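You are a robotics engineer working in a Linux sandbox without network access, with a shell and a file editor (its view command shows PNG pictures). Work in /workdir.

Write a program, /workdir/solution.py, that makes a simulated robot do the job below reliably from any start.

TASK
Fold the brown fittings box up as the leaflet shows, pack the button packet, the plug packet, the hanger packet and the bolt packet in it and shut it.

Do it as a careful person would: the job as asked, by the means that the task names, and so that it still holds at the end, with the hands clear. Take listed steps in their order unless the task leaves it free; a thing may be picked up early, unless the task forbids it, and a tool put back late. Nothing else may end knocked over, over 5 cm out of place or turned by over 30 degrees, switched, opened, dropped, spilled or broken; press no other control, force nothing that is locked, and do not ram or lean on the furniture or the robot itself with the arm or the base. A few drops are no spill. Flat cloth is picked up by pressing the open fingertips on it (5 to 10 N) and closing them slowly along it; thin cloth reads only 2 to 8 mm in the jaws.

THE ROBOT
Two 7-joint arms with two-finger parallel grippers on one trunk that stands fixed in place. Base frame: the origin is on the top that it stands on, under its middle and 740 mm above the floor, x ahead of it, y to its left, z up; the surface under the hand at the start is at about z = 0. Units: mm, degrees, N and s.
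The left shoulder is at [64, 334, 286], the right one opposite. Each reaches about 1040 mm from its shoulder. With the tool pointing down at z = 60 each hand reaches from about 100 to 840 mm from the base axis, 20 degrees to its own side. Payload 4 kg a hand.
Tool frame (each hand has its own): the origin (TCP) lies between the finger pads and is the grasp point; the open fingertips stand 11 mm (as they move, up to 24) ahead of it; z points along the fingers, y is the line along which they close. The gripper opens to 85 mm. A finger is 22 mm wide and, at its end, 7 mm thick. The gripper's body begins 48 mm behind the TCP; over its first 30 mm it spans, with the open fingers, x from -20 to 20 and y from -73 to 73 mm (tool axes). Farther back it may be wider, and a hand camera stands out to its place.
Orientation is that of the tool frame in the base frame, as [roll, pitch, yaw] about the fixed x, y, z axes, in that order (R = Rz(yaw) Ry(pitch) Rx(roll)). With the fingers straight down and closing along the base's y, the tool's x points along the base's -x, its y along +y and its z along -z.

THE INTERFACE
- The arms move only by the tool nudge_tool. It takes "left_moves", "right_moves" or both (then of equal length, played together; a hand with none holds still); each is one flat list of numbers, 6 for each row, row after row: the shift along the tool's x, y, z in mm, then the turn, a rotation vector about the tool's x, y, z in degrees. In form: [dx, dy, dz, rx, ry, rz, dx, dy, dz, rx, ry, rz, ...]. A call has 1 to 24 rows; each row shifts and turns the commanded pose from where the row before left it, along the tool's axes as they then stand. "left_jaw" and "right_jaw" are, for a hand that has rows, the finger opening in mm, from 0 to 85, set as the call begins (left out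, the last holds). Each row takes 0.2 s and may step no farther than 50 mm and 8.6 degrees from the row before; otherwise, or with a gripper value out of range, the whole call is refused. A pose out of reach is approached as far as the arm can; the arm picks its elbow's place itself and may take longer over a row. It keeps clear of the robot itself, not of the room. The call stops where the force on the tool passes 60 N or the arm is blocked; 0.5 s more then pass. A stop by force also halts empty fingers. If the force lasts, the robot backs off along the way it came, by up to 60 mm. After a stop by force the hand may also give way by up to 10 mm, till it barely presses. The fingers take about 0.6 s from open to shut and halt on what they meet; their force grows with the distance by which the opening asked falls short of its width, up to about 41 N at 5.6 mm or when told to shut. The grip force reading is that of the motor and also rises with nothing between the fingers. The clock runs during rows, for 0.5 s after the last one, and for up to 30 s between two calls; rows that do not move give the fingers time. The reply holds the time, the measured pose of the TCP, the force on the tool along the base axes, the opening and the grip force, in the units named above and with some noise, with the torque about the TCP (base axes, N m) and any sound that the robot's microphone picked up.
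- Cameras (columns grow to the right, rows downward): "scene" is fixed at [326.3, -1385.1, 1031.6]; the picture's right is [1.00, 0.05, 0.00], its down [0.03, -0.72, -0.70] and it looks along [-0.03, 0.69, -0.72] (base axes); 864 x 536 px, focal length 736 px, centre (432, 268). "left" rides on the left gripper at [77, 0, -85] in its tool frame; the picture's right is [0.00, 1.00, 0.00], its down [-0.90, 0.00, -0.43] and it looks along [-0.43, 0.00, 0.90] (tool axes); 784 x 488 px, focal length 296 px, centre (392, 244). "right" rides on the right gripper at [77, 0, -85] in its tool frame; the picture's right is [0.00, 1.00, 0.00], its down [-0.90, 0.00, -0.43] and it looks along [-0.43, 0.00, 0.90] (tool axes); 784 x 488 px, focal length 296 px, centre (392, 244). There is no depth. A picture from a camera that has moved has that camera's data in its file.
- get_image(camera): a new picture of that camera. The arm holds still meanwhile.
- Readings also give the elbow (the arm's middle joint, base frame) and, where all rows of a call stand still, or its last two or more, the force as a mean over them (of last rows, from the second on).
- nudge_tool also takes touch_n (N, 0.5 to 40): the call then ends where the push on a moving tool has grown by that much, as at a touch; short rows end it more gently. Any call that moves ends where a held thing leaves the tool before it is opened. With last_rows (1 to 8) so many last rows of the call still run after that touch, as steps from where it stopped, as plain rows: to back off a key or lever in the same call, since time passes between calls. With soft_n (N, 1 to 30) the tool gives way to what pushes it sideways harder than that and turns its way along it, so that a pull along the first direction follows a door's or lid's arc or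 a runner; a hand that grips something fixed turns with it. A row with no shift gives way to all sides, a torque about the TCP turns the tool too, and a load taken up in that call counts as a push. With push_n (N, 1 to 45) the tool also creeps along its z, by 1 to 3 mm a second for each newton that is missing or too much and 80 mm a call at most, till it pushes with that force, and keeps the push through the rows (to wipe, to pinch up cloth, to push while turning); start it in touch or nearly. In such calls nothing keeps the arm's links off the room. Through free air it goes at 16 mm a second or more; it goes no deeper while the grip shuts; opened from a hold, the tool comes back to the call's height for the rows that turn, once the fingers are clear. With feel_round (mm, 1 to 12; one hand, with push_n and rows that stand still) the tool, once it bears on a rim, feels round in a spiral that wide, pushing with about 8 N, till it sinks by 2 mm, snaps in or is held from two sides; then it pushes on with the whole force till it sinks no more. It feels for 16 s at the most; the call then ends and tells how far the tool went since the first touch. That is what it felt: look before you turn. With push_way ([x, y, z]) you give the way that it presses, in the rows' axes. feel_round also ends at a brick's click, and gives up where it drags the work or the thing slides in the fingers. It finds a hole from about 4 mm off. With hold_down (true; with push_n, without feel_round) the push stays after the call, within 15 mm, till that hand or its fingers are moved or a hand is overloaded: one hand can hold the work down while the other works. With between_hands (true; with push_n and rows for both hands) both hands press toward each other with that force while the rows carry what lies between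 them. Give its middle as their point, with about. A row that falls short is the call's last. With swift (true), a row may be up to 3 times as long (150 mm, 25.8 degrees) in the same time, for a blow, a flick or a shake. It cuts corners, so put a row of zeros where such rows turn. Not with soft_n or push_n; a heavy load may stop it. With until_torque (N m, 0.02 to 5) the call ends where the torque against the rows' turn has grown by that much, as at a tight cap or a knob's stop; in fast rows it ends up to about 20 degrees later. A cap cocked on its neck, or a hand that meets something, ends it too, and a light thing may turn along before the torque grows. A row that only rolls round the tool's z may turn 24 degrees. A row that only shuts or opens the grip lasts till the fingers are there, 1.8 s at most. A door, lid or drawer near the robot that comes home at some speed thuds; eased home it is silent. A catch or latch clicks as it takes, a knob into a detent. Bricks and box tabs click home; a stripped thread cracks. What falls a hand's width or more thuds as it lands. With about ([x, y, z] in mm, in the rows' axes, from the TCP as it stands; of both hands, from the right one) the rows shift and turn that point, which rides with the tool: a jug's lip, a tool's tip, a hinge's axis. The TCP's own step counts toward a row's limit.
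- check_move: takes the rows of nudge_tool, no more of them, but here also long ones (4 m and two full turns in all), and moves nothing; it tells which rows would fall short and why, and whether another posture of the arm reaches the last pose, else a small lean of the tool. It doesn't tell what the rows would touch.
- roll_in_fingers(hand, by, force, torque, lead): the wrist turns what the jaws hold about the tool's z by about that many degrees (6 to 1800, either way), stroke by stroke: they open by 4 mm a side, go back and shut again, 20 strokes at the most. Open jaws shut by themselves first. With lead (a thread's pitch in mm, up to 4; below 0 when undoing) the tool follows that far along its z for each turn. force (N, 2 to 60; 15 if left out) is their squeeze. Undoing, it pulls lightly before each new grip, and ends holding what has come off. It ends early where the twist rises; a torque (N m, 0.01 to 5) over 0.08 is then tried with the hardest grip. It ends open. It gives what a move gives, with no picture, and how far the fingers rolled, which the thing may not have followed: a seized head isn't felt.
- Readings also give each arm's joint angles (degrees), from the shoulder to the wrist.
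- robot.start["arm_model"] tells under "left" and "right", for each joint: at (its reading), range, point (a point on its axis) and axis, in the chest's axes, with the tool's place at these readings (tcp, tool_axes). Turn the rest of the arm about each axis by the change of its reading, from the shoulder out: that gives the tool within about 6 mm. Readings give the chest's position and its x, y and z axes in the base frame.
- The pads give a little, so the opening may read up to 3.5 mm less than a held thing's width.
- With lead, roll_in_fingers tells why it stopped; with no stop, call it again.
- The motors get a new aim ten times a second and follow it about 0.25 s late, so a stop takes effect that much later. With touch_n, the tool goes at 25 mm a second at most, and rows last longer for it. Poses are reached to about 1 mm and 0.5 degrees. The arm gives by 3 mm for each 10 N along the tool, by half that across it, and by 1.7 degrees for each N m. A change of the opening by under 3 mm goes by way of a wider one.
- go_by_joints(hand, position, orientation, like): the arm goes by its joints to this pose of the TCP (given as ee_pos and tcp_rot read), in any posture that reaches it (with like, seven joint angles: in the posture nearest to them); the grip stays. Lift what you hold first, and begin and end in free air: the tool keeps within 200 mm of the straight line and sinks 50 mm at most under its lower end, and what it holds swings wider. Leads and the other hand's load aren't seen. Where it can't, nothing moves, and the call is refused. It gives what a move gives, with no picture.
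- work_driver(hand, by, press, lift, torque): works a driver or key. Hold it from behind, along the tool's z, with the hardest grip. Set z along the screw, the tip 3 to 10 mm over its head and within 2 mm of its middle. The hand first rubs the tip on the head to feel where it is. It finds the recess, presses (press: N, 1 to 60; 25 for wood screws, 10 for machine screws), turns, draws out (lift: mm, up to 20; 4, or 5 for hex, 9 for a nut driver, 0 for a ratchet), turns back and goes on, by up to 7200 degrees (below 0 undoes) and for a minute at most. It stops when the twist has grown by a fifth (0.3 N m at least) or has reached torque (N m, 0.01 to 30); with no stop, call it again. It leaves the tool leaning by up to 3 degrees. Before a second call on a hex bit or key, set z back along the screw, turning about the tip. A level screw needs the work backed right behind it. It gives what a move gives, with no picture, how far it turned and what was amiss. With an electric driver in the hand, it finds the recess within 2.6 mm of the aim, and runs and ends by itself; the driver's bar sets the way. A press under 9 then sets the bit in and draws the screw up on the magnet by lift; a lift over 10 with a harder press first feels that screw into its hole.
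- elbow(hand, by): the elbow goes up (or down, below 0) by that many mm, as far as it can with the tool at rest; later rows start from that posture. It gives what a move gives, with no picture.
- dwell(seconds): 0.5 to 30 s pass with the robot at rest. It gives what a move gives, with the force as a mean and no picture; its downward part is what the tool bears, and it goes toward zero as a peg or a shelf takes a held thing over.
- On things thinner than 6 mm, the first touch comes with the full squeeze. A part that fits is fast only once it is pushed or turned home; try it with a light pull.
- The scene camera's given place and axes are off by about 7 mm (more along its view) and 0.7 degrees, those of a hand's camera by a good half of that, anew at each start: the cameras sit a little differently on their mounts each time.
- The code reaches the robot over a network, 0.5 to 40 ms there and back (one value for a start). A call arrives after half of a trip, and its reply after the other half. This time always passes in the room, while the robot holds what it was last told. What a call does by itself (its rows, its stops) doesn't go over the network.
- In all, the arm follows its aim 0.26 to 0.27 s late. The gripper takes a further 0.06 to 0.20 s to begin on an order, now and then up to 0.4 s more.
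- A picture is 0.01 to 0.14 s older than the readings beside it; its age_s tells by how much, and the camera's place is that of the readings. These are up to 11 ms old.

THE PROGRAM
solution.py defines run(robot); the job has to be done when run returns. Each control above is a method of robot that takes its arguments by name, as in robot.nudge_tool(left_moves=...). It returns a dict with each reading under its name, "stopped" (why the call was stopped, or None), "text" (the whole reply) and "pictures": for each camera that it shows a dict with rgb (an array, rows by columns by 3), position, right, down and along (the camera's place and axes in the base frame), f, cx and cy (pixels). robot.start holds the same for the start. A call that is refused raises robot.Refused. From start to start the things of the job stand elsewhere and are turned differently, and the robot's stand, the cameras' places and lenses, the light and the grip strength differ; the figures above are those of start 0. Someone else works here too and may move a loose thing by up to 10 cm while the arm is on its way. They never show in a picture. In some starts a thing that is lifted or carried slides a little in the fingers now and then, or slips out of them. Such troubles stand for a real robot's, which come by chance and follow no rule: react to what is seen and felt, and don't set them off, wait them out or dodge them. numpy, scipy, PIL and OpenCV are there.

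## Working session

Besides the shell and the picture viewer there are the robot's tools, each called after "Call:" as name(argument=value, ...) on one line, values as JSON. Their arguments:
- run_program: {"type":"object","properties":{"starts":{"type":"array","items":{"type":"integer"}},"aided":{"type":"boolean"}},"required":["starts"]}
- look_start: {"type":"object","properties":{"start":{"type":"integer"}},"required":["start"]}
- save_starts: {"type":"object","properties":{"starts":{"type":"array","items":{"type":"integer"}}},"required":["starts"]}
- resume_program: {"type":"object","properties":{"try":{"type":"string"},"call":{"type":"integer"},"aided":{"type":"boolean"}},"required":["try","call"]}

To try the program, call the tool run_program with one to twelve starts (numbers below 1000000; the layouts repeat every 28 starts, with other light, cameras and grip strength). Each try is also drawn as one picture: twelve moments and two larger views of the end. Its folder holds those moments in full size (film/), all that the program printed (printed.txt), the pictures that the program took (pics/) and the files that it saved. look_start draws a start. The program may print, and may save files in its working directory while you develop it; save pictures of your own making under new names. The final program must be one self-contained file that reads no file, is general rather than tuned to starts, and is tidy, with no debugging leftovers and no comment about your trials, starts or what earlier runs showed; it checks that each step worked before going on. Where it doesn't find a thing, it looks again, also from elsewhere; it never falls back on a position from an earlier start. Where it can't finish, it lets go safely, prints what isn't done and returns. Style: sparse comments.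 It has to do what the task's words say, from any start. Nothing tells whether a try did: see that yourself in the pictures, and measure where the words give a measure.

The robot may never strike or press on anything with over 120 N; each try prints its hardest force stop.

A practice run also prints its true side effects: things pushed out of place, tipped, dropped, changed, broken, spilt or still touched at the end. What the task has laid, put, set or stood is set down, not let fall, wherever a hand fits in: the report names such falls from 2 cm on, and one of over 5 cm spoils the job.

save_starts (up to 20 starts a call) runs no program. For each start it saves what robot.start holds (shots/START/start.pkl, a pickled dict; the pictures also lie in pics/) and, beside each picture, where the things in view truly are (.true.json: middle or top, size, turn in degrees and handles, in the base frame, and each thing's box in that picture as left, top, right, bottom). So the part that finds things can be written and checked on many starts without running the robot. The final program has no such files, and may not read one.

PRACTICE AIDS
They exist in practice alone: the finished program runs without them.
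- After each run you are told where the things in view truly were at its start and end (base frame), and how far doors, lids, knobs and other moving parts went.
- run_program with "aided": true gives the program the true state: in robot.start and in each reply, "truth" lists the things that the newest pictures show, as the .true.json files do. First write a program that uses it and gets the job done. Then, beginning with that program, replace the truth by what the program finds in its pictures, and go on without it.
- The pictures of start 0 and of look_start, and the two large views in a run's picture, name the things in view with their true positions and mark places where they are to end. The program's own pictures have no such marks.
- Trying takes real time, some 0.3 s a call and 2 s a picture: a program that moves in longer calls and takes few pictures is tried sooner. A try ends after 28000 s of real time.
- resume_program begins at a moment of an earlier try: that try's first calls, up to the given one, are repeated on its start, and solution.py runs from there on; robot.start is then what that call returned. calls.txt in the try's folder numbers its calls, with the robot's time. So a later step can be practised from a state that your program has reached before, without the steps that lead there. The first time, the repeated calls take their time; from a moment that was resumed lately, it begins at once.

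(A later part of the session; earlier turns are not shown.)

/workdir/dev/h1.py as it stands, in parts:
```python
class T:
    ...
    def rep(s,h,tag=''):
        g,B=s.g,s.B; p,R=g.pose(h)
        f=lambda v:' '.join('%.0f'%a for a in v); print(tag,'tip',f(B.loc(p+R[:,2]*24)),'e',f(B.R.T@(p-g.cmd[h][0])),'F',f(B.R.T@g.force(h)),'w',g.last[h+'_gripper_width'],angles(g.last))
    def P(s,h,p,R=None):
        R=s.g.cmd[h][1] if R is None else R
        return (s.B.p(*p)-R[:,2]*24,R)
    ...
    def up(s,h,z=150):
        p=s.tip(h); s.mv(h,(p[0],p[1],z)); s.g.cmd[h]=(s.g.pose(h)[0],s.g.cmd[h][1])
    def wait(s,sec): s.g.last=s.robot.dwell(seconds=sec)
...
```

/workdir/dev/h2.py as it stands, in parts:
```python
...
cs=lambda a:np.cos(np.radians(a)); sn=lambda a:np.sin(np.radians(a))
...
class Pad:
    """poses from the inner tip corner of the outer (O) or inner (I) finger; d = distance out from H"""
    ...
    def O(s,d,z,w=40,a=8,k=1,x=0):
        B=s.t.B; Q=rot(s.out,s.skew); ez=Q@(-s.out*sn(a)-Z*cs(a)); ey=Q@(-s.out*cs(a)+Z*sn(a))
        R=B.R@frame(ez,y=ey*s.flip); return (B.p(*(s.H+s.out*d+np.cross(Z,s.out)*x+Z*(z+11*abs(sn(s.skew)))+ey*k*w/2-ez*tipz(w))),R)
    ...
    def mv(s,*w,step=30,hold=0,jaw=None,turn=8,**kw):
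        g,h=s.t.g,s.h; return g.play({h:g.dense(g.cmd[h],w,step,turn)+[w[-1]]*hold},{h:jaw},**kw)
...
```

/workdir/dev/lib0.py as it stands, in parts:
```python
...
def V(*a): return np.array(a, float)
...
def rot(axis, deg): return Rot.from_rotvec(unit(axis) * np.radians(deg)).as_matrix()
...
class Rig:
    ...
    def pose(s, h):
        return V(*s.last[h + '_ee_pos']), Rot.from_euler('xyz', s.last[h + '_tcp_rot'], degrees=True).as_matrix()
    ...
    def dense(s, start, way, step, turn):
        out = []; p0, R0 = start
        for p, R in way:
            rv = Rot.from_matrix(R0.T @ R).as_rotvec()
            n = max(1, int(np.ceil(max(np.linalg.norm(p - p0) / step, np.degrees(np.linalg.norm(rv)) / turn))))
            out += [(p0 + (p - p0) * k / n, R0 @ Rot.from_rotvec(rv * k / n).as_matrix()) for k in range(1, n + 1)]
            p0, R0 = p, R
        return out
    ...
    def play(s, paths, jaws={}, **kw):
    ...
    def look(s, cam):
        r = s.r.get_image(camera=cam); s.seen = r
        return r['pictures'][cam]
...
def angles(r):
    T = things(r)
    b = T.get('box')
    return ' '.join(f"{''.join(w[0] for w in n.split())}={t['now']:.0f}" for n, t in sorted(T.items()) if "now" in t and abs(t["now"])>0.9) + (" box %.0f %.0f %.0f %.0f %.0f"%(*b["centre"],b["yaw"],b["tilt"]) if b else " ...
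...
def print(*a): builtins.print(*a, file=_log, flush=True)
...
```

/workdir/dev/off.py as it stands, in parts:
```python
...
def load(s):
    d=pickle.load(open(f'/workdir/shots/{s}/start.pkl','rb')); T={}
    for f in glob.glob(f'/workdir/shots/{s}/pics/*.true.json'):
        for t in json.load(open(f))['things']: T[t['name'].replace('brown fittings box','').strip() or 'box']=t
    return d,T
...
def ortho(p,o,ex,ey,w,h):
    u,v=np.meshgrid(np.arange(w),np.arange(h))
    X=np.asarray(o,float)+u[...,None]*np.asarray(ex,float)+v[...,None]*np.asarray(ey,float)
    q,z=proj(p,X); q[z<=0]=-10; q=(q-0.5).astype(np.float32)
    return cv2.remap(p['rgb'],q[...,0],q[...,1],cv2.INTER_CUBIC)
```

```bash
cd /workdir && tail -3 runs/049*/calls.txt; cat > dev/t1.py <<'EOF'
def run(robot):
    t=T(robot); g=t.g; B=t.B; h='left'; r='right'
    q=Pad(t,r,(0,0,0),(0,1,0))
    Q=lambda y,z,a=20:q.O(y+6.5*cs(a),z-6.5*sn(a),0,a)
    A=lambda gam,y=10:Q(y,55+1.5/cs(gam)+(81.5-y)*sn(gam)/cs(gam),8)
    t.mv(h,(0,-88,68),(0,-135,72)); t.rep(h,'out')
    for gam in (40,32,25):
        q.mv(A(gam),step=8); t.rep(r,('g',gam))
    t.mv(h,(0,-125,88))
    for y in (-100,-90,-82):
        t.mv(h,(0,y,86),step=5); t.rep(h,y)
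    g.look('scene'); print(angles(g.seen))
    for gam,y,z in ((21,-80,80),(17,-80,75),(13,-81,70),(10,-82,68)):
        g.play({r:[A(gam)]*2,h:[t.P(h,(0,y,z))]*2}); t.rep(r,('g',gam))
    g.look('scene'); print(angles(g.seen))
    t.mv(h,(0,-130,90))
    for gam in (7,4,2,0,-1):
        q.mv(A(gam),step=3); t.rep(r,('g',gam))
    q.mv(Q(10,64,8),Q(-60,64,8),Q(-60,56,8),step=10); t.rep(r,'front')
    q.mv(Q(-60,53,8),step=10); t.rep(r,'front')
    t.wait(6)
    t.up(r,160); t.rep(r,'free'); g.look('scene'); t.wait(5); t.rep(r,'free')
    g.look(r); g.look(h)
EOF
cat dev/lib0.py dev/h1.py dev/h2.py dev/t1.py > solution.py
```

```text
306 583.0 s nudge_tool
307 583.0 s get_image
308 583.0 s get_image
```

Call:
resume_program(try="049_start27", call=308, aided=true)

```text
start 27: the program ran to its end; ended at 617 s after 29 calls; force stops 0; side effects: none; picture: runs/050_start27/film.png
truly, at the start (base frame, mm): brown fittings box middle [234.0, 205.0, 2.0], turned -170.0 degrees; button packet middle [348.0, 463.0, 10.0], turned 152.0 degrees; brown fittings box inside top [235.0, 203.0, 3.0], turned -170.0 degrees; plug packet middle [191.0, 644.0, 9.0], turned -29.0 degrees; hanger packet middle [385.0, 687.0, 9.0], turned -126.0 degrees; bolt packet middle [236.0, 515.0, 9.0], turned -16.0 degrees; brown fittings box left lid wing middle [372.0, 11.0, 2.0], turned to 0.0 degrees (shut 90.0, open 0.0); brown fittings box left back ear middle [364.0, 118.0, 2.0], turned to 0.0 degrees (shut 90.0, open 0.0); brown fittings box lid middle [270.0, -3.0, 2.0], turned to 0.0 degrees (shut 90.0, open 0.0); brown fittings box back wall middle [253.0, 98.0, 2.0], turned to -0.0 degrees (shut 90.0, open 0.0); brown fittings box left side middle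 [346.0, 224.0, 2.0], turned to -0.0 degrees (shut 90.0, open 0.0); brown fittings box lid flap middle [287.0, -100.0, 2.0], turned to 0.0 degrees (shut 90.0, open 0.0); brown fittings box right lid wing middle [170.0, -24.0, 2.0], turned to 0.0 degrees (shut 90.0, open 0.0); brown fittings box right back ear middle [141.0, 80.0, 2.0], turned to 0.0 degrees (shut 90.0, open 0.0); brown fittings box left front ear middle [328.0, 330.0, 2.0], turned to -0.0 degrees (shut 90.0, open 0.0); brown fittings box right side middle [123.0, 186.0, 2.0], turned to -0.0 degrees (shut 90.0, open 0.0)
truly, at the end (base frame, mm): brown fittings box inside top [298.0, 184.0, 3.0], turned -180.0 degrees; brown fittings box wall top middle [298.0, 264.0, 55.0], turned to 87.1 degrees (shut 90.0, open 0.0); brown fittings box front wall middle [297.0, 267.0, 28.0], turned to 89.5 degrees (shut 90.0, open 0.0); brown fittings box inner wall middle [298.0, 260.0, 29.0], turned to 92.1 degrees (shut 90.0, open 0.0); brown fittings box lid flap middle [298.0, 255.0, 28.0], turned to 85.9 degrees (shut 90.0, open 0.0); brown fittings box left front ear middle [355.0, 264.0, 28.0], turned to 89.6 degrees (shut 90.0, open 0.0); brown fittings box lid middle [298.0, 178.0, 52.0], turned to 93.9 degrees (shut 90.0, open 0.0); brown fittings box left lid wing middle [380.0, 182.0, 32.0], turned to 89.8 degrees (shut 90.0, open 0.0); brown fittings box right lid wing middle [215.0, 180.0, 32.0], turned to 88.0 degrees (shut 90.0, open 0.0); brown fittings box left side middle [385.0, 186.0, 28.0], turned to 89.6 degrees (shut 90.0, open 0.0); brown fittings box right side middle [211.0, 185.0, 28.0], turned to 89.6 degrees (shut 90.0, open 0.0); brown fittings box back wall middle [299.0, 103.0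, 28.0], turned to 87.7 degrees (shut 90.0, open 0.0); brown fittings box left back ear middle [356.0, 107.0, 28.0], turned to 89.5 degrees (shut 90.0, open 0.0); box leaflet middle [-113.0, 301.0, 133.0], turned 85.0 degrees
truly, parts that move: brown fittings box left lid wing turns from 90 (shut) to 0 (open) degrees: 0 at the start, 0 to 90.9 on the way, 89.8 at the end; brown fittings box left back ear turns from 90 (shut) to 0 (open) degrees: 0 at the start, 0 to 89.5 on the way, 89.5 at the end; brown fittings box lid turns from 90 (shut) to 0 (open) degrees: 0 at the start, -2.8 to 93.9 on the way, 93.9 at the end; brown fittings box back wall turns from 90 (shut) to 0 (open) degrees: -0 at the start, -0.1 to 90.5 on the way, 87.7 at the end; brown fittings box left side turns from 90 (shut) to 0 (open) degrees: -0 at the start, -0 to 89.6 on the way, 89.6 at the end; brown fittings box lid flap turns from 90 (shut) to 0 (open) degrees: 0 at the start, 0 to 100.9 on the way, 85.9 at the end; brown fittings box right lid wing turns from 90 (shut) to 0 (open) degrees: 0 at the start, 0 to 146.7 on the way, 88 at the end; brown fittings box right back ear turns from 90 (shut) to 0 (open) degrees: 0 at the start, 0 to 90 on the way, 89.5 at the end
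```

```bash
cd /workdir; ./last 220
```

```text
050_start27
out tip 1 -135 68 e 0 0 -4 F 1 1 0 w 0.2 bw=90 fw=90 iw=92 llw=90 ls=90 l=43 lf=65 rfe=90 rlw=86 wt=87 box 298 185 2 -180 0
('g', 40) tip 0 17 116 e 0 1 -0 F 1 1 1 w 0.0 bw=90 fw=90 iw=92 llw=90 l=48 lf=65 rbe=90 rfe=90 rlw=86 wt=87 box 298 185 2 -180 0
('g', 32) tip -0 17 101 e -0 0 -0 F 0 0 1 w 0.0 bw=90 fw=90 iw=92 llw=90 l=56 lf=65 rbe=90 rfe=90 rlw=87 wt=87 box 298 186 2 -180 0
('g', 25) tip 0 17 90 e 0 0 0 F 0 -0 2 w 0.0 bw=90 fw=90 iw=92 llw=90 l=63 lf=65 rbe=90 rfe=90 rlw=87 wt=87 box 298 186 2 -180 0
-100 tip 0 -99 82 e 0 2 -4 F -1 -1 -1 w 0.2 bw=90 fw=90 iw=92 llw=90 l=63 lf=66 rbe=90 rfe=90 rlw=87 wt=87 box 298 186 2 -180 0
-90 tip -0 -90 80 e -0 0 -5 F -1 -3 -0 w 0.2 bw=90 fw=90 iw=92 llw=90 l=60 lf=79 rbe=90 rfe=90 rlw=87 wt=87 box 298 186 2 -180 0
-82 tip -0 -81 81 e -1 1 -5 F 1 -3 -2 w 0.2 bw=90 fw=90 iw=92 llw=90 l=60 lf=95 rbe=90 rfe=90 rlw=87 wt=87 box 298 186 2 -180 0
bw=90 fw=90 iw=92 llw=90 l=60 lf=95 rbe=90 rfe=90 rlw=87 wt=87 box 298 186 2 -180 0
('g', 21) tip 0 17 84 e 0 1 0 F -1 1 2 w 0.0 bw=89 fw=90 iw=92 llw=90 l=69 lf=101 rbe=90 rfe=90 rlw=87 wt=87 box 298 186 2 -180 0
('g', 17) tip 0 16 79 e 0 -1 2 F -1 2 3 w 0.0 bw=88 fw=90 iw=92 llw=90 l=73 lf=101 rbe=90 rfe=90 rlw=88 wt=87 box 298 186 2 -180 0
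('g', 13) tip 0 16 74 e 0 -0 1 F 0 2 3 w 0.0 bw=87 fw=90 iw=92 llw=90 l=78 lf=96 rbe=89 rfe=90 rlw=88 wt=87 box 298 186 2 -180 0
('g', 10) tip 0 16 70 e 0 -0 2 F 1 -0 4 w 0.0 bw=87 fw=90 iw=92 llw=90 l=82 lf=93 rbe=89 rfe=90 rlw=88 wt=87 box 298 185 2 -180 0
bw=87 fw=90 iw=92 llw=90 l=82 lf=93 rbe=89 rfe=90 rlw=88 wt=87 box 298 185 2 -180 0
('g', 7) tip 1 17 66 e 1 0 1 F -0 -0 3 w 0.0 bw=87 fw=90 iw=92 lbe=89 llw=90 l=85 lf=92 rbe=89 rlw=88 wt=87 box 298 185 2 -180 0
('g', 4) tip 1 17 61 e 1 0 -0 F 1 -2 3 w 0.0 bw=87 fw=90 iw=92 lbe=89 llw=90 l=88 lf=90 rbe=89 rlw=88 wt=87 box 298 185 2 -180 0
('g', 2) tip 0 17 60 e 0 0 2 F -0 -0 2 w 0.0 bw=87 fw=90 iw=92 lbe=89 llw=90 l=90 lf=90 rbe=89 rlw=88 wt=87 box 298 185 2 -180 0
('g', 0) tip 1 17 57 e 1 1 1 F -1 -0 3 w 0.0 bw=88 fw=90 iw=92 lbe=89 llw=90 l=91 lf=88 rbe=90 rlw=88 wt=87 box 298 185 2 -180 0
('g', -1) tip 0 17 56 e 0 0 1 F -0 -1 3 w 0.0 bw=88 fw=90 iw=92 lbe=90 llw=90 l=93 lf=87 rbe=90 rlw=88 wt=87 box 298 185 2 -180 0
front tip 1 -53 55 e 1 0 -0 F -0 -0 1 w 0.0 fw=90 iw=92 llw=90 ls=89 l=93 lf=87 rfe=90 rlw=88 rs=89 wt=87 box 298 185 2 -180 0
front tip 1 -53 53 e 1 0 1 F -1 -1 2 w 0.0 fw=90 iw=92 llw=90 ls=90 l=94 lf=86 rfe=90 rlw=88 rs=90 wt=87 box 298 185 2 -180 0
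free tip 2 -53 160 e 0 0 0 F 0 -1 -0 w 0.0 fw=90 iw=92 llw=90 ls=90 l=94 lf=86 rfe=90 rlw=88 rs=90 wt=87 box 298 185 2 -180 0
free tip 1 -53 160 e -0 0 -0 F -0 -0 -0 w 0.0 fw=90 iw=92 llw=90 ls=90 l=94 lf=86 rfe=90 rlw=88 rs=90 wt=87 box 298 185 2 -180 0
```

```bash
cd /workdir
./crop '050*/pics/*scene.png:150,100,500,400' '050*/pics/*right.png' '050*/pics/*left.png'
```

```text
(no output)
```

View /workdir/pics/v.png

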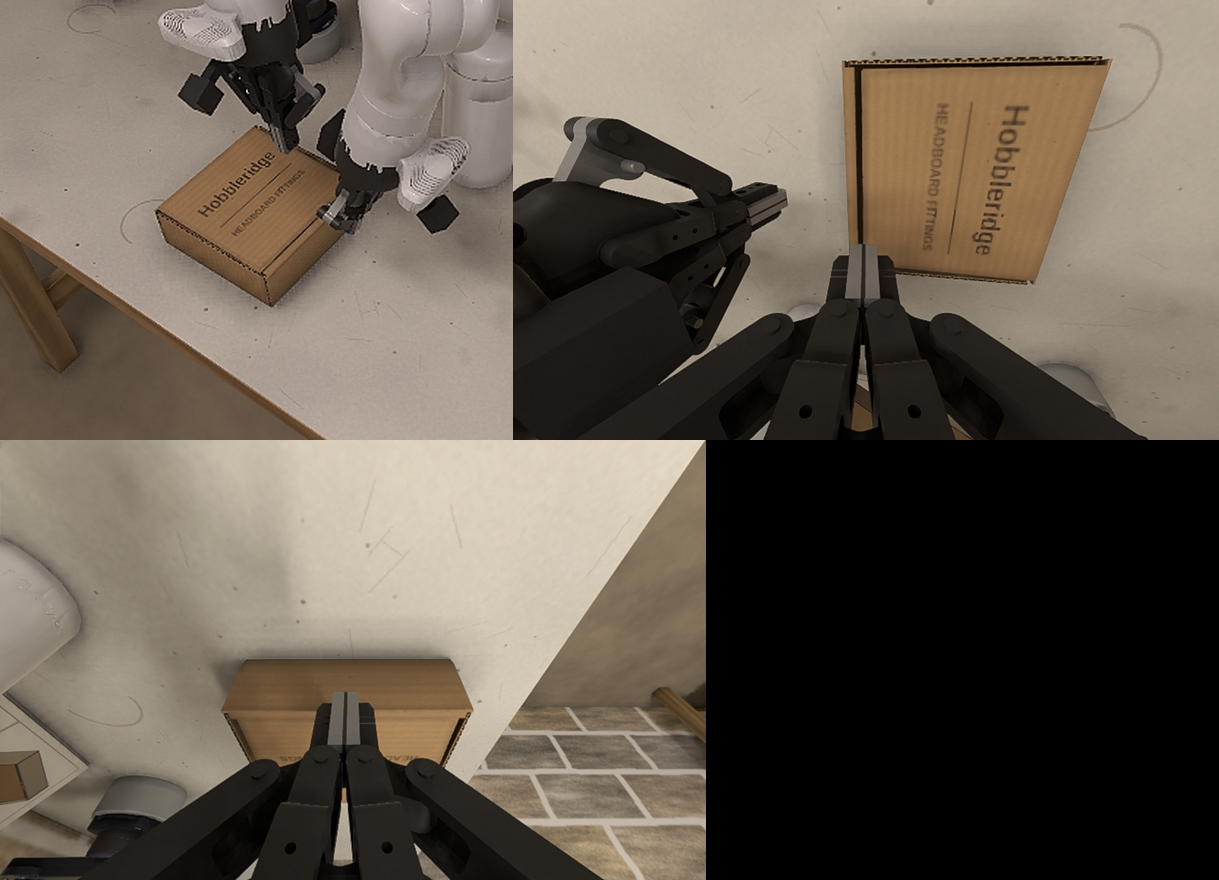

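```bash
cd /workdir && cat dev/off.py; cat summ.py; python3 - <<'EOF'
import json,glob
for s in range(28):
    T={}
    for f in glob.glob(f'/workdir/shots/{s}/pics/*.true.json'):
        d=json.load(open(f))
        for t in d['things']: T[t['name']]=t
    o=[]
    for n,t in T.items():
        if n.startswith('brown fittings box ') : continue
        o.append('%s(%d,%d,%s)'%(n.split()[0] if 'leaf' not in n else 'LEAF',t['centre'][0],t['centre'][1],int(t.get('yaw',0))))
    import pickle; st=pickle.load(open(f'/workdir/shots/{s}/start.pkl','rb'))
    print(s,' '.join(sorted(o)),'cam',[int(v) for v in st['pictures']['scene']['position']],'L',[int(v) for v in st['left_ee_pos']],'R',[int(v) for v in st['right_ee_pos']])
EOF
```

```text
import numpy as np, cv2, pickle, json, glob
np.set_printoptions(precision=1,suppress=True,linewidth=200)
def load(s):
    d=pickle.load(open(f'/workdir/shots/{s}/start.pkl','rb')); T={}
    for f in glob.glob(f'/workdir/shots/{s}/pics/*.true.json'):
        for t in json.load(open(f))['things']: T[t['name'].replace('brown fittings box','').strip() or 'box']=t
    return d,T
def loadpic(path):
    p=json.load(open(path[:-4]+'.json')); p={k:np.array(v) if isinstance(v,list) else v for k,v in p.items()}
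    p['rgb']=cv2.imread(path)[:,:,::-1].copy(); return p
def proj(p,X):
    D=np.asarray(X,float)-p['position']; z=D@p['along']
    return np.stack([p['cx']+p['f']*(D@p['right'])/z,p['cy']+p['f']*(D@p['down'])/z],-1),z
def ortho(p,o,ex,ey,w,h):
    u,v=np.meshgrid(np.arange(w),np.arange(h))
    X=np.asarray(o,float)+u[...,None]*np.asarray(ex,float)+v[...,None]*np.asarray(ey,float)
    q,z=proj(p,X); q[z<=0]=-10; q=(q-0.5).astype(np.float32)
    return cv2.remap(p['rgb'],q[...,0],q[...,1],cv2.INTER_CUBIC)
import json,pickle,glob
for s in range(28):
    T={}
    for f in glob.glob(f'shots/{s}/pics/*.true.json'):
        for t in json.load(open(f))['things']: T[t['name']]=t
    d=pickle.load(open(f'shots/{s}/start.pkl','rb'))
    print('==',s,'L',d['left_ee_pos'],'R',d['right_ee_pos'],'cam',d['pictures']['scene']['position'], 'chest',d['chest position'])
    for n,t in T.items():
        if 'moves' in t: continue
        print('   ',n,t.get('centre',t.get('top')),t['size'],t['yaw'])
0 LEAF(493,-165,-45) bolt(510,-569,84) brown(217,-437,53) button(585,-492,41) hanger(540,-742,122) plug(488,-420,123) cam [326, -1385, 1031] L [457, -48, 259] R [445, -563, 332]
1 LEAF(355,-84,-41) bolt(378,-666,11) brown(261,-428,51) button(563,-404,124) hanger(557,-719,-14) plug(559,-575,-81) cam [459, -1218, 607] L [374, -36, 242] R [434, -613, 290]
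2 bolt(109,144,80) brown(236,-152,152) button(270,302,-57) hanger(172,316,-15) plug(281,190,1) cam [759, 863, 797] L [445, 311, 265] R [372, -48, 311]
3 bolt(80,187,-4) brown(154,-134,-175) button(244,314,-127) hanger(185,173,-147) plug(23,110,16) cam [934, -727, 1045] L [494, 425, 278] R [376, 11, 298]
4 bolt(192,109,97) brown(182,-139,-150) button(53,126,-151) hanger(291,228,-129) plug(149,244,112) cam [373, -598, 945] L [417, 467, 274] R [458, -38, 264]
5 LEAF(511,-147,-49) bolt(389,-676,107) brown(260,-448,32) button(477,-369,-180) hanger(539,-538,-112) plug(547,-682,39) cam [471, -1130, 707] L [373, -45, 326] R [426, -459, 290]
6 LEAF(492,-94,-58) bolt(576,-637,71) brown(241,-414,30) button(479,-565,-176) hanger(441,-640,129) plug(566,-431,-162) cam [72, -1673, 1146] L [374, -37, 259] R [454, -599, 252]
7 LEAF(574,-183,-57) bolt(385,-651,27) brown(237,-405,70) button(484,-587,-177) hanger(533,-411,-35) plug(651,-557,131) cam [219, -978, 910] L [375, -17, 237] R [424, -461, 304]
8 LEAF(392,-58,-32) bolt(419,-649,162) brown(227,-448,38) button(595,-680,43) hanger(531,-553,-124) plug(449,-488,-113) cam [627, -1186, 643] L [543, -14, 317] R [457, -597, 238]
9 LEAF(401,238,-85) bolt(21,-161,-28) brown(48,144,-3) button(114,-142,100) hanger(204,-164,-81) plug(234,-38,-117) cam [-665, 850, 1452] L [524, 140, 244] R [458, -292, 246]
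10 bolt(14,116,-116) brown(221,-134,-158) hanger(248,146,22) plug(128,113,-112) cam [635, -948, 1567] L [490, 390, 259] R [441, -127, 272]
11 LEAF(421,-62,-53) bolt(489,-632,-109) brown(304,-366,30) button(448,-570,35) hanger(609,-669,-121) plug(539,-445,-71) cam [529, -1469, 785] L [374, -38, 332] R [431, -479, 313]
12 LEAF(471,-169,-47) bolt(380,-697,44) brown(239,-396,56) button(519,-648,167) hanger(645,-544,-87) plug(516,-516,142) cam [-525, -275, 1142] L [451, -85, 238] R [427, -619, 307]
13 LEAF(497,-81,-46) bolt(475,-500,-33) brown(267,-236,66) button(317,-600,155) hanger(563,-404,147) plug(266,-490,18) cam [194, -1402, 797] L [371, -58, 272] R [478, -580, 236]
14 bolt(25,240,155) brown(113,-177,-179) button(188,271,27) hanger(115,110,52) plug(244,72,-180) cam [805, 801, 806] L [400, 225, 318] R [453, -78, 316]
15 LEAF(478,220,-80) bolt(7,-166,-39) brown(81,162,4) button(130,-134,-22) hanger(244,-11,-105) plug(142,-226,-152) cam [-582, 763, 1128] L [536, 84, 305] R [529, -480, 263]
16 LEAF(439,-140,-36) bolt(383,-638,138) brown(247,-395,58) button(612,-643,72) hanger(567,-444,151) plug(532,-599,32) cam [1112, -1852, 504] L [539, -66, 314] R [456, -501, 306]
17 bolt(295,135,140) brown(213,-182,-166) button(155,195,154) hanger(79,155,87) plug(189,93,41) cam [1296, 1052, 1587] L [424, 176, 264] R [498, -215, 244]
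18 LEAF(535,-115,-37) bolt(497,-475,57) brown(244,-444,22) button(529,-691,41) hanger(492,-330,92) plug(642,-603,-114) cam [763, -938, 790] L [372, -55, 340] R [366, -444, 334]
19 LEAF(529,-211,-47) bolt(514,-758,61) brown(267,-402,81) button(534,-472,156) hanger(632,-550,-95) plug(421,-658,-58) cam [695, -1368, 1020] L [542, -38, 301] R [409, -631, 319]
20 LEAF(354,-17,-56) bolt(375,-425,96) brown(138,-178,31) button(474,-481,-165) hanger(323,-519,-90) plug(270,-378,96) cam [164, -1233, 850] L [543, -12, 333] R [377, -500, 311]
21 LEAF(563,-135,-40) bolt(358,-615,163) brown(263,-340,54) button(535,-631,23) hanger(618,-575,-164) plug(588,-430,76) cam [648, -1506, 1353] L [373, -49, 279] R [462, -615, 237]
22 bolt(226,73,127) brown(59,-159,-177) button(209,189,-116) hanger(9,156,-57) plug(129,163,-84) cam [328, -840, 763] L [528, 425, 254] R [375, -22, 308]
23 LEAF(452,125,-92) bolt(0,-161,123) brown(88,160,-9) button(249,-212,18) hanger(85,-139,99) plug(186,-61,123) cam [-469, -409, 724] L [439, 136, 333] R [487, -241, 234]
24 LEAF(410,151,-87) bolt(92,-77,-150) brown(69,176,1) button(214,-253,64) hanger(81,-183,139) plug(248,-18,-79) cam [-488, -937, 1291] L [503, 206, 270] R [510, -186, 232]
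25 LEAF(431,-107,-39) bolt(517,-629,132) brown(312,-389,62) button(386,-650,75) hanger(550,-748,-122) plug(655,-510,-12) cam [775, -1989, 1603] L [456, -51, 264] R [476, -582, 238]
26 LEAF(437,-85,-38) bolt(435,-638,145) brown(249,-397,26) button(530,-722,124) hanger(518,-406,-155) plug(521,-513,-147) cam [681, -1078, 644] L [536, -85, 286] R [407, -448, 281]
27 bolt(236,515,-16) brown(234,205,-170) button(348,463,152) hanger(385,687,-126) plug(191,644,-29) cam [758, 717, 809] L [168, 662, 333] R [372, 53, 254]
```

```bash
cd /workdir && cat > dev/top.py <<'EOF'
import sys; sys.path.insert(0,'/workdir/dev')
from off import *
ims=[]
k=4.4
for s in map(int,sys.argv[1:]):
    d,T=load(s); p=d['pictures']['scene']
    im=ortho(p,(900,750,0),(0,-k,0),(-k,0,0),390,310)
    px=lambda x,y:(int((750-y)/k),int((900-x)/k))
    for c in ((60,330),(60,-330),(0,0)): cv2.circle(im,px(*c),int(46/k),(255,0,0),1)
    for x in range(-400,901,200): cv2.line(im,px(x,750),px(x,720),(0,255,255)); cv2.putText(im,str(x),px(x,720),0,.3,(0,255,255))
    for x in range(-400,901,200):
        for y in range(-800,701,200): cv2.circle(im,px(x,y),1,(0,0,255),-1)
    if 'box leaflet' in T:
        t=T['box leaflet']; a=np.radians(t['yaw']); R=np.array([[np.cos(a),-np.sin(a)],[np.sin(a),np.cos(a)]])
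        P=[t['centre'][:2]+R@np.array([i*t['size'][0]/2,j*t['size'][1]/2]) for i,j in((1,1),(1,-1),(-1,-1),(-1,1))]
        cv2.polylines(im,[np.array([px(*q) for q in P])],True,(0,255,0),1)
    cv2.putText(im,str(s),(340,25),0,.8,(255,255,0),2); ims.append(im)
while len(ims)%4: ims.append(ims[0]*0)
cv2.imwrite('/workdir/pics/v.png',np.vstack([np.hstack(ims[i:i+4]) for i in range(0,len(ims),4)])[:,:,::-1])
EOF
python3 dev/top.py 0 1 5 6 7 8 11 12 13 16 18 19 20 21 25 26; cp pics/v.png pics/a.png; python3 dev/top.py 2 3 4 10 14 17 22 27 9 15 23 24
```

```text
(no output)
```

View /workdir/pics/a.png

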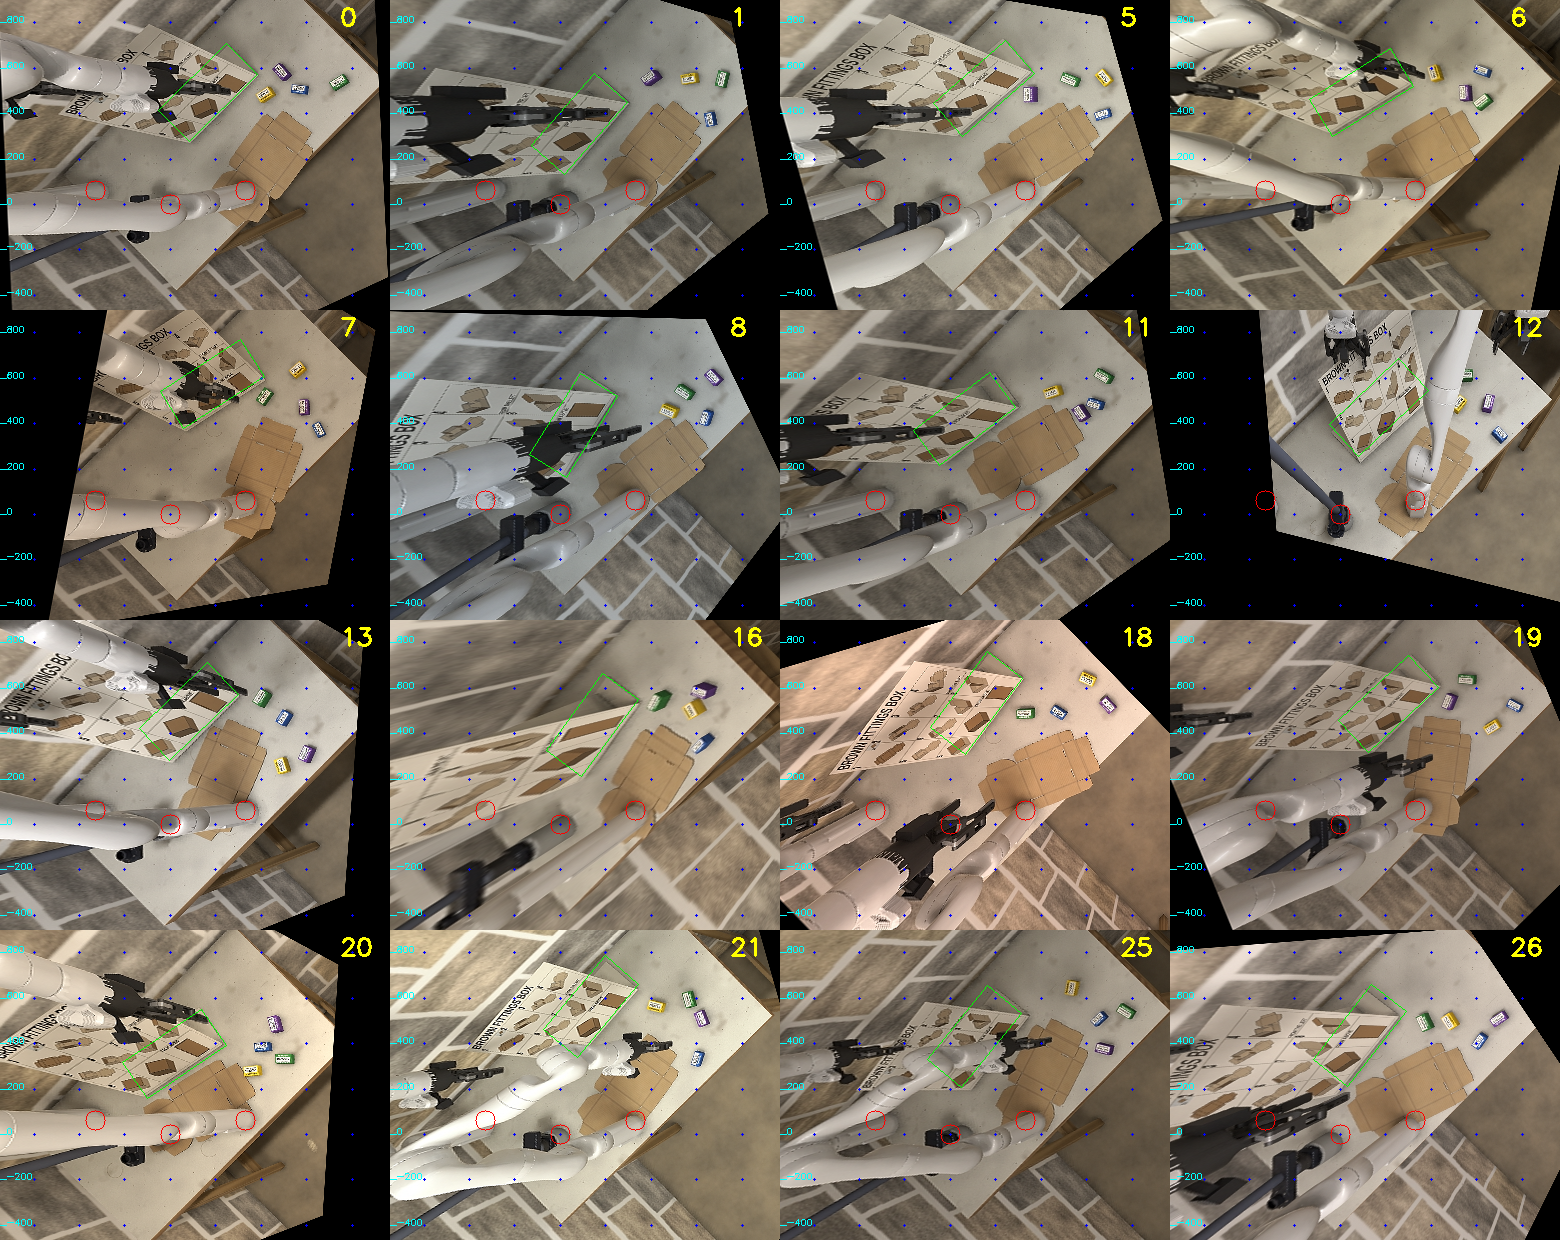

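View /workdir/pics/v.png

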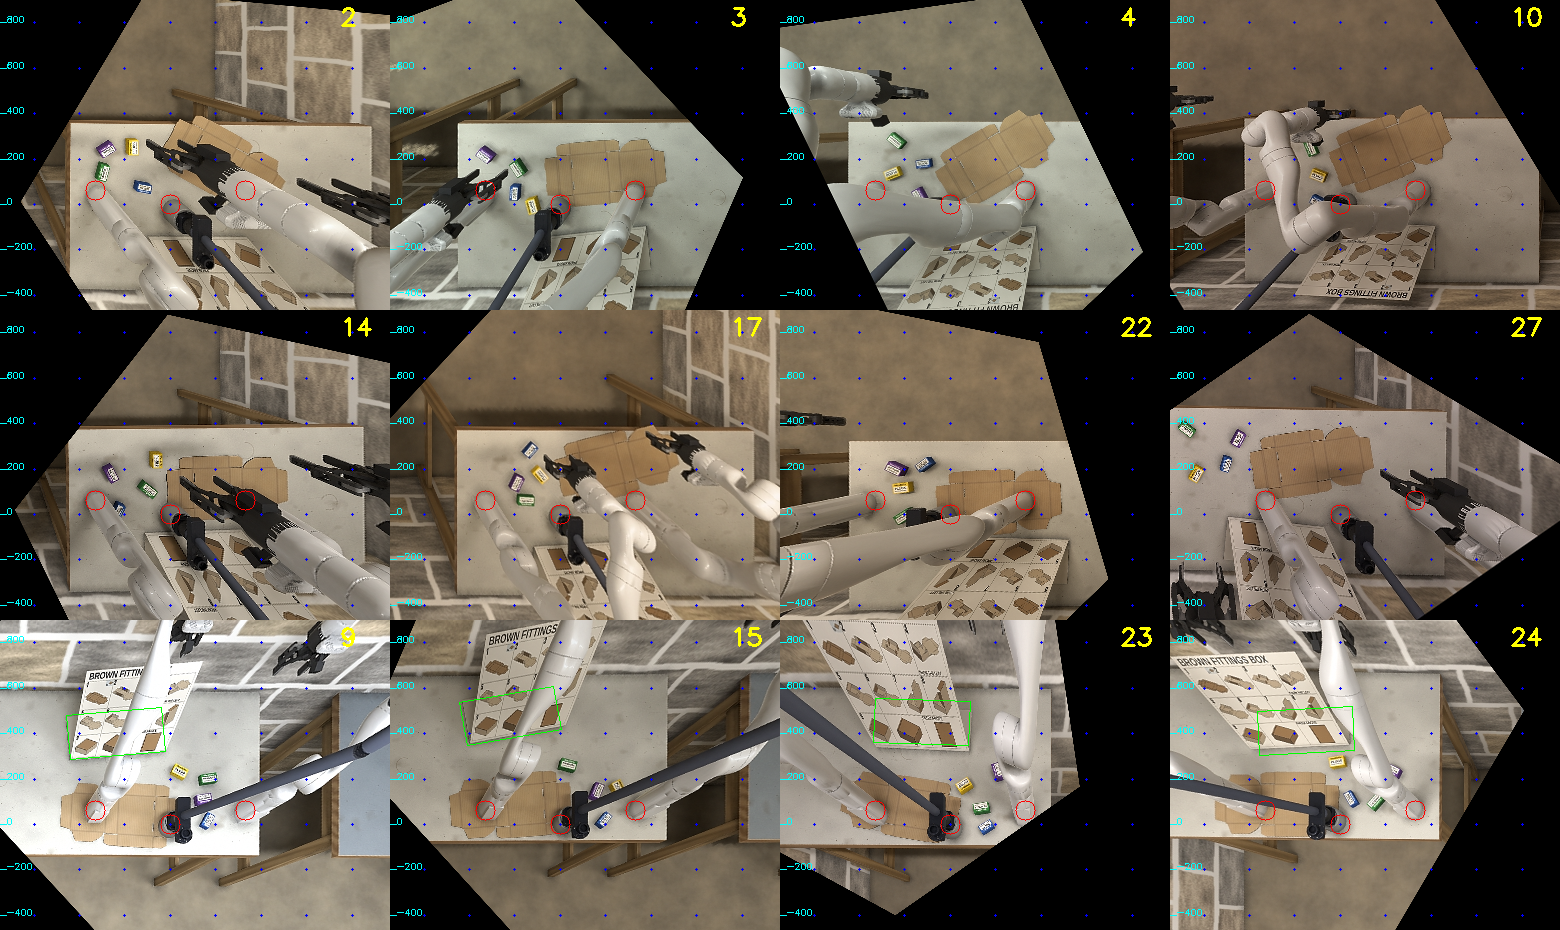

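```bash
cd /workdir && python3 - <<'EOF'
import sys; sys.path.insert(0,'dev')
from off import *
S={}
for s in range(28):
    d,T=load(s)
    for n,t in T.items():
        if 'size' in t: S.setdefault(n,set()).add(tuple(t['size']))
    S.setdefault('f',set()).add((round(d['pictures']['left']['f']),round(d['pictures']['right']['f']),round(d['pictures']['scene']['f'])))
    S.setdefault('sh',set()).add(str(d['chest position'])+str(d['pictures']['left']['rgb'].shape)+str(d['pictures']['scene']['rgb'].shape))
    from scipy.spatial.transform import Rotation as Rot
    R=Rot.from_euler('xyz',d['left_tcp_rot'],degrees=True).as_matrix(); p=d['pictures']['left']
    if s<6: print(R.T@(np.array(p['position'])-d['left_ee_pos']),R.T@p['along']*100, d['left_joint angles'],d['right_joint angles'])
print(S); print(d['arm_model']['left']); print({k:v for k,v in p.items() if k!='rgb'})
EOF
cat > dev/t1.py <<'EOF'
def run(robot):
    g=Rig(robot); H=('left','right'); SH={'left':V(60,330,0),'right':V(60,-330,0)}
    P={}; up={}
    for h in H:
        p,R=g.cmd[h]; q=p*V(1,1,0); q[0]=min(q[0],310); d=q-SH[h]; n=np.linalg.norm(d); q=SH[h]+d/n*min(n,450); P[h]=q+V(0,0,440)
        up[h]=g.dense(g.cmd[h],[(V(*(p[:2]*.9+q[:2]*.1),350),R),(P[h],R)],45,8)
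    g.play(up); g.look('scene')
    for k in range(4):
        for h in H: g.look(h); print(h,g.pose(h)[0],g.last[h+'_tcp_rot'],g.last[h+'_joint angles'])
        if k<3:
            if k==0: sg={h:-np.sign(g.last[h+'_joint angles'][6])*(1 if h=='left' else -1) for h in H}
            g.play({h:g.dense(g.cmd[h],[(P[h],g.cmd[h][1]@rot(V(0,0,1),sg[h]*90))],45,23) for h in H})
    g.look('scene')
EOF
cat dev/lib0.py dev/t1.py > solution.py
```

```text
[ 77.8   0.3 -83.8] [-43.   -0.1  90.3] [42.8, 34.9, -1.2, 66.5, 0.7, 78.6, 136.0] [-5.0, 21.3, 39.5, 79.4, -13.4, 83.9, -136.0]
[ 77.9   0.8 -83.4] [-42.9  -0.2  90.3] [43.2, 27.1, -9.4, 83.7, 4.5, 69.6, 126.9] [-22.9, 23.5, 21.9, 81.0, -8.8, 77.2, -134.9]
[ 76.1  -0.9 -83.2] [-43.   -0.   90.3] [-48.2, 37.3, -84.2, 97.9, 37.7, 80.2, 137.9] [33.8, 16.3, -10.9, 86.8, 3.2, 77.2, 135.0]
[ 76.8   1.1 -83.7] [-43.    0.   90.3] [30.4, 31.4, 69.7, 88.7, -29.7, 80.7, -138.5] [45.2, 22.2, -2.7, 80.2, 1.0, 77.6, 132.0]
[ 77.9   0.2 -83.5] [-43.   -0.1  90.3] [10.0, 13.7, 39.3, 99.8, -9.2, 69.7, -148.3] [28.7, 27.8, -11.9, 78.6, 5.8, 74.2, 139.1]
[ 76.9  -1.2 -83.6] [-43.    0.2  90.3] [56.2, 24.7, 10.2, 71.3, -4.3, 84.3, 133.5] [27.7, 18.5, 63.5, 97.2, -17.1, 74.9, -140.9]
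{'box': {(173.0, 163.0, 3.0)}, 'button packet': {(66.0, 40.0, 20.0)}, 'inside': {(146.0, 126.0)}, 'plug packet': {(64.0, 42.0, 18.0)}, 'hanger packet': {(70.0, 40.0, 18.0)}, 'bolt packet': {(62.0, 36.0, 18.0)}, 'box leaflet': {(420.0, 193.0, 265.0)}, 'f': {(296, 296, 676), (296, 296, 599), (296, 296, 653), (296, 296, 672), (296, 296, 582), (296, 296, 736), (296, 296, 675), (296, 296, 591), (296, 296, 552), (296, 296, 687), (296, 296, 607)}, 'sh': {'[-0.0, -0.1, 285.7](488, 784, 3)(536, 864, 3)', '[0.0, 0.0, 285.9](488, 784, 3)(536, 864, 3)', '[0.0, 0.1, 285.9](488, 784, 3)(536, 864, 3)', '[0.0, -0.1, 285.7](488, 784, 3)(536, 864, 3)', '[0.1, -0.1, 285.9](488, 784, 3)(536, 864, 3)', '[-0.0, 0.0, 285.9](488, 784, 3)(536, 864, 3)', '[-0.0, -0.0, 285.9](488, 784, 3)(536, 864, 3)', '[-0.1, -0.0, 285.8](488, 784, 3)(536, 864, 3)', '[-0.0, -0.0, 285.8](488, 784, 3)(536, 864, 3)', '[-0.0, 0.0, 285.8](488, 784, 3)(536, 864, 3)', '[-0.0, -0.0, 285.7](488, 784, 3)(536, 864, 3)', '[-0.1, 0.1, 285.9](488, 784, 3)(536, 864, 3)', '[0.1, -0.1, 285.7](488, 784, 3)(536, 864, 3)', '[-0.1, -0.0, 285.7](488, 784, 3)(536, 864, 3)', '[0.0, -0.0, 285.8](488, 784, 3)(536, 864, 3)', '[0.2, 0.2, 285.6](488, 784, 3)(536, 864, 3)', '[-0.1, 0.0, 285.8](488, 784, 3)(536, 864, 3)', '[0.2, -0.2, 286.0](488, 784, 3)(536, 864, 3)', '[0.2, 0.0, 285.7](488, 784, 3)(536, 864, 3)', '[0.0, 0.2, 285.9](488, 784, 3)(536, 864, 3)', '[-0.1, -0.1, 285.8](488, 784, 3)(536, 864, 3)', '[0.1, 0.1, 285.8](488, 784, 3)(536, 864, 3)', '[-0.0, 0.1, 285.7](488, 784, 3)(536, 864, 3)', '[0.0, 0.1, 285.8](488, 784, 3)(536, 864, 3)', '[0.1, -0.1, 285.8](488, 784, 3)(536, 864, 3)'}}
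{'at': [-48.94, 5.46, 25.96, 96.38, -2.43, 78.72, -104.72], 'range': [[-175.0, 175.0], [-126.0, 126.0], [-175.0, 175.0], [2.0, 145.0], [-175.0, 175.0], [-117.0, 117.0], [-175.0, 175.0]], 'point': [[60.0, 330.0, -128.3], [55.9, 333.5, 0.0], [64.3, 352.8, 209.5], [83.6, 366.2, 418.6], [141.7, 562.3, 377.6], [168.2, 662.7, 356.9], [168.4, 662.6, 189.4]], 'axis': [[0.0, 0.0, -1.0], [-0.7541, 0.6568, 0.0], [0.0625, 0.0717, 0.9955], [-0.9642, 0.2619, 0.0416], [0.2492, 0.9485, -0.1956], [-0.9672, 0.2541, 0.0], [-0.0001, 0.0, -1.0]], 'slides': [False, False, False, False, False, False, False], 'tcp': [168.4, 662.6, 47.4], 'tool_axes': [[-1.0, 0.0, 0.0001], [0.0, 1.0, 0.0], [-0.0001, 0.0, -1.0]]}
{'position': array([ 92.6, 661.9, 416.8]), 'right': array([-0.,  1., -0.]), 'down': array([0.9, 0. , 0.4]), 'along': array([ 0.4,  0. , -0.9]), 'f': 296.1, 'cx': 392.0, 'cy': 244.0, 'age_s': 0.046}
```

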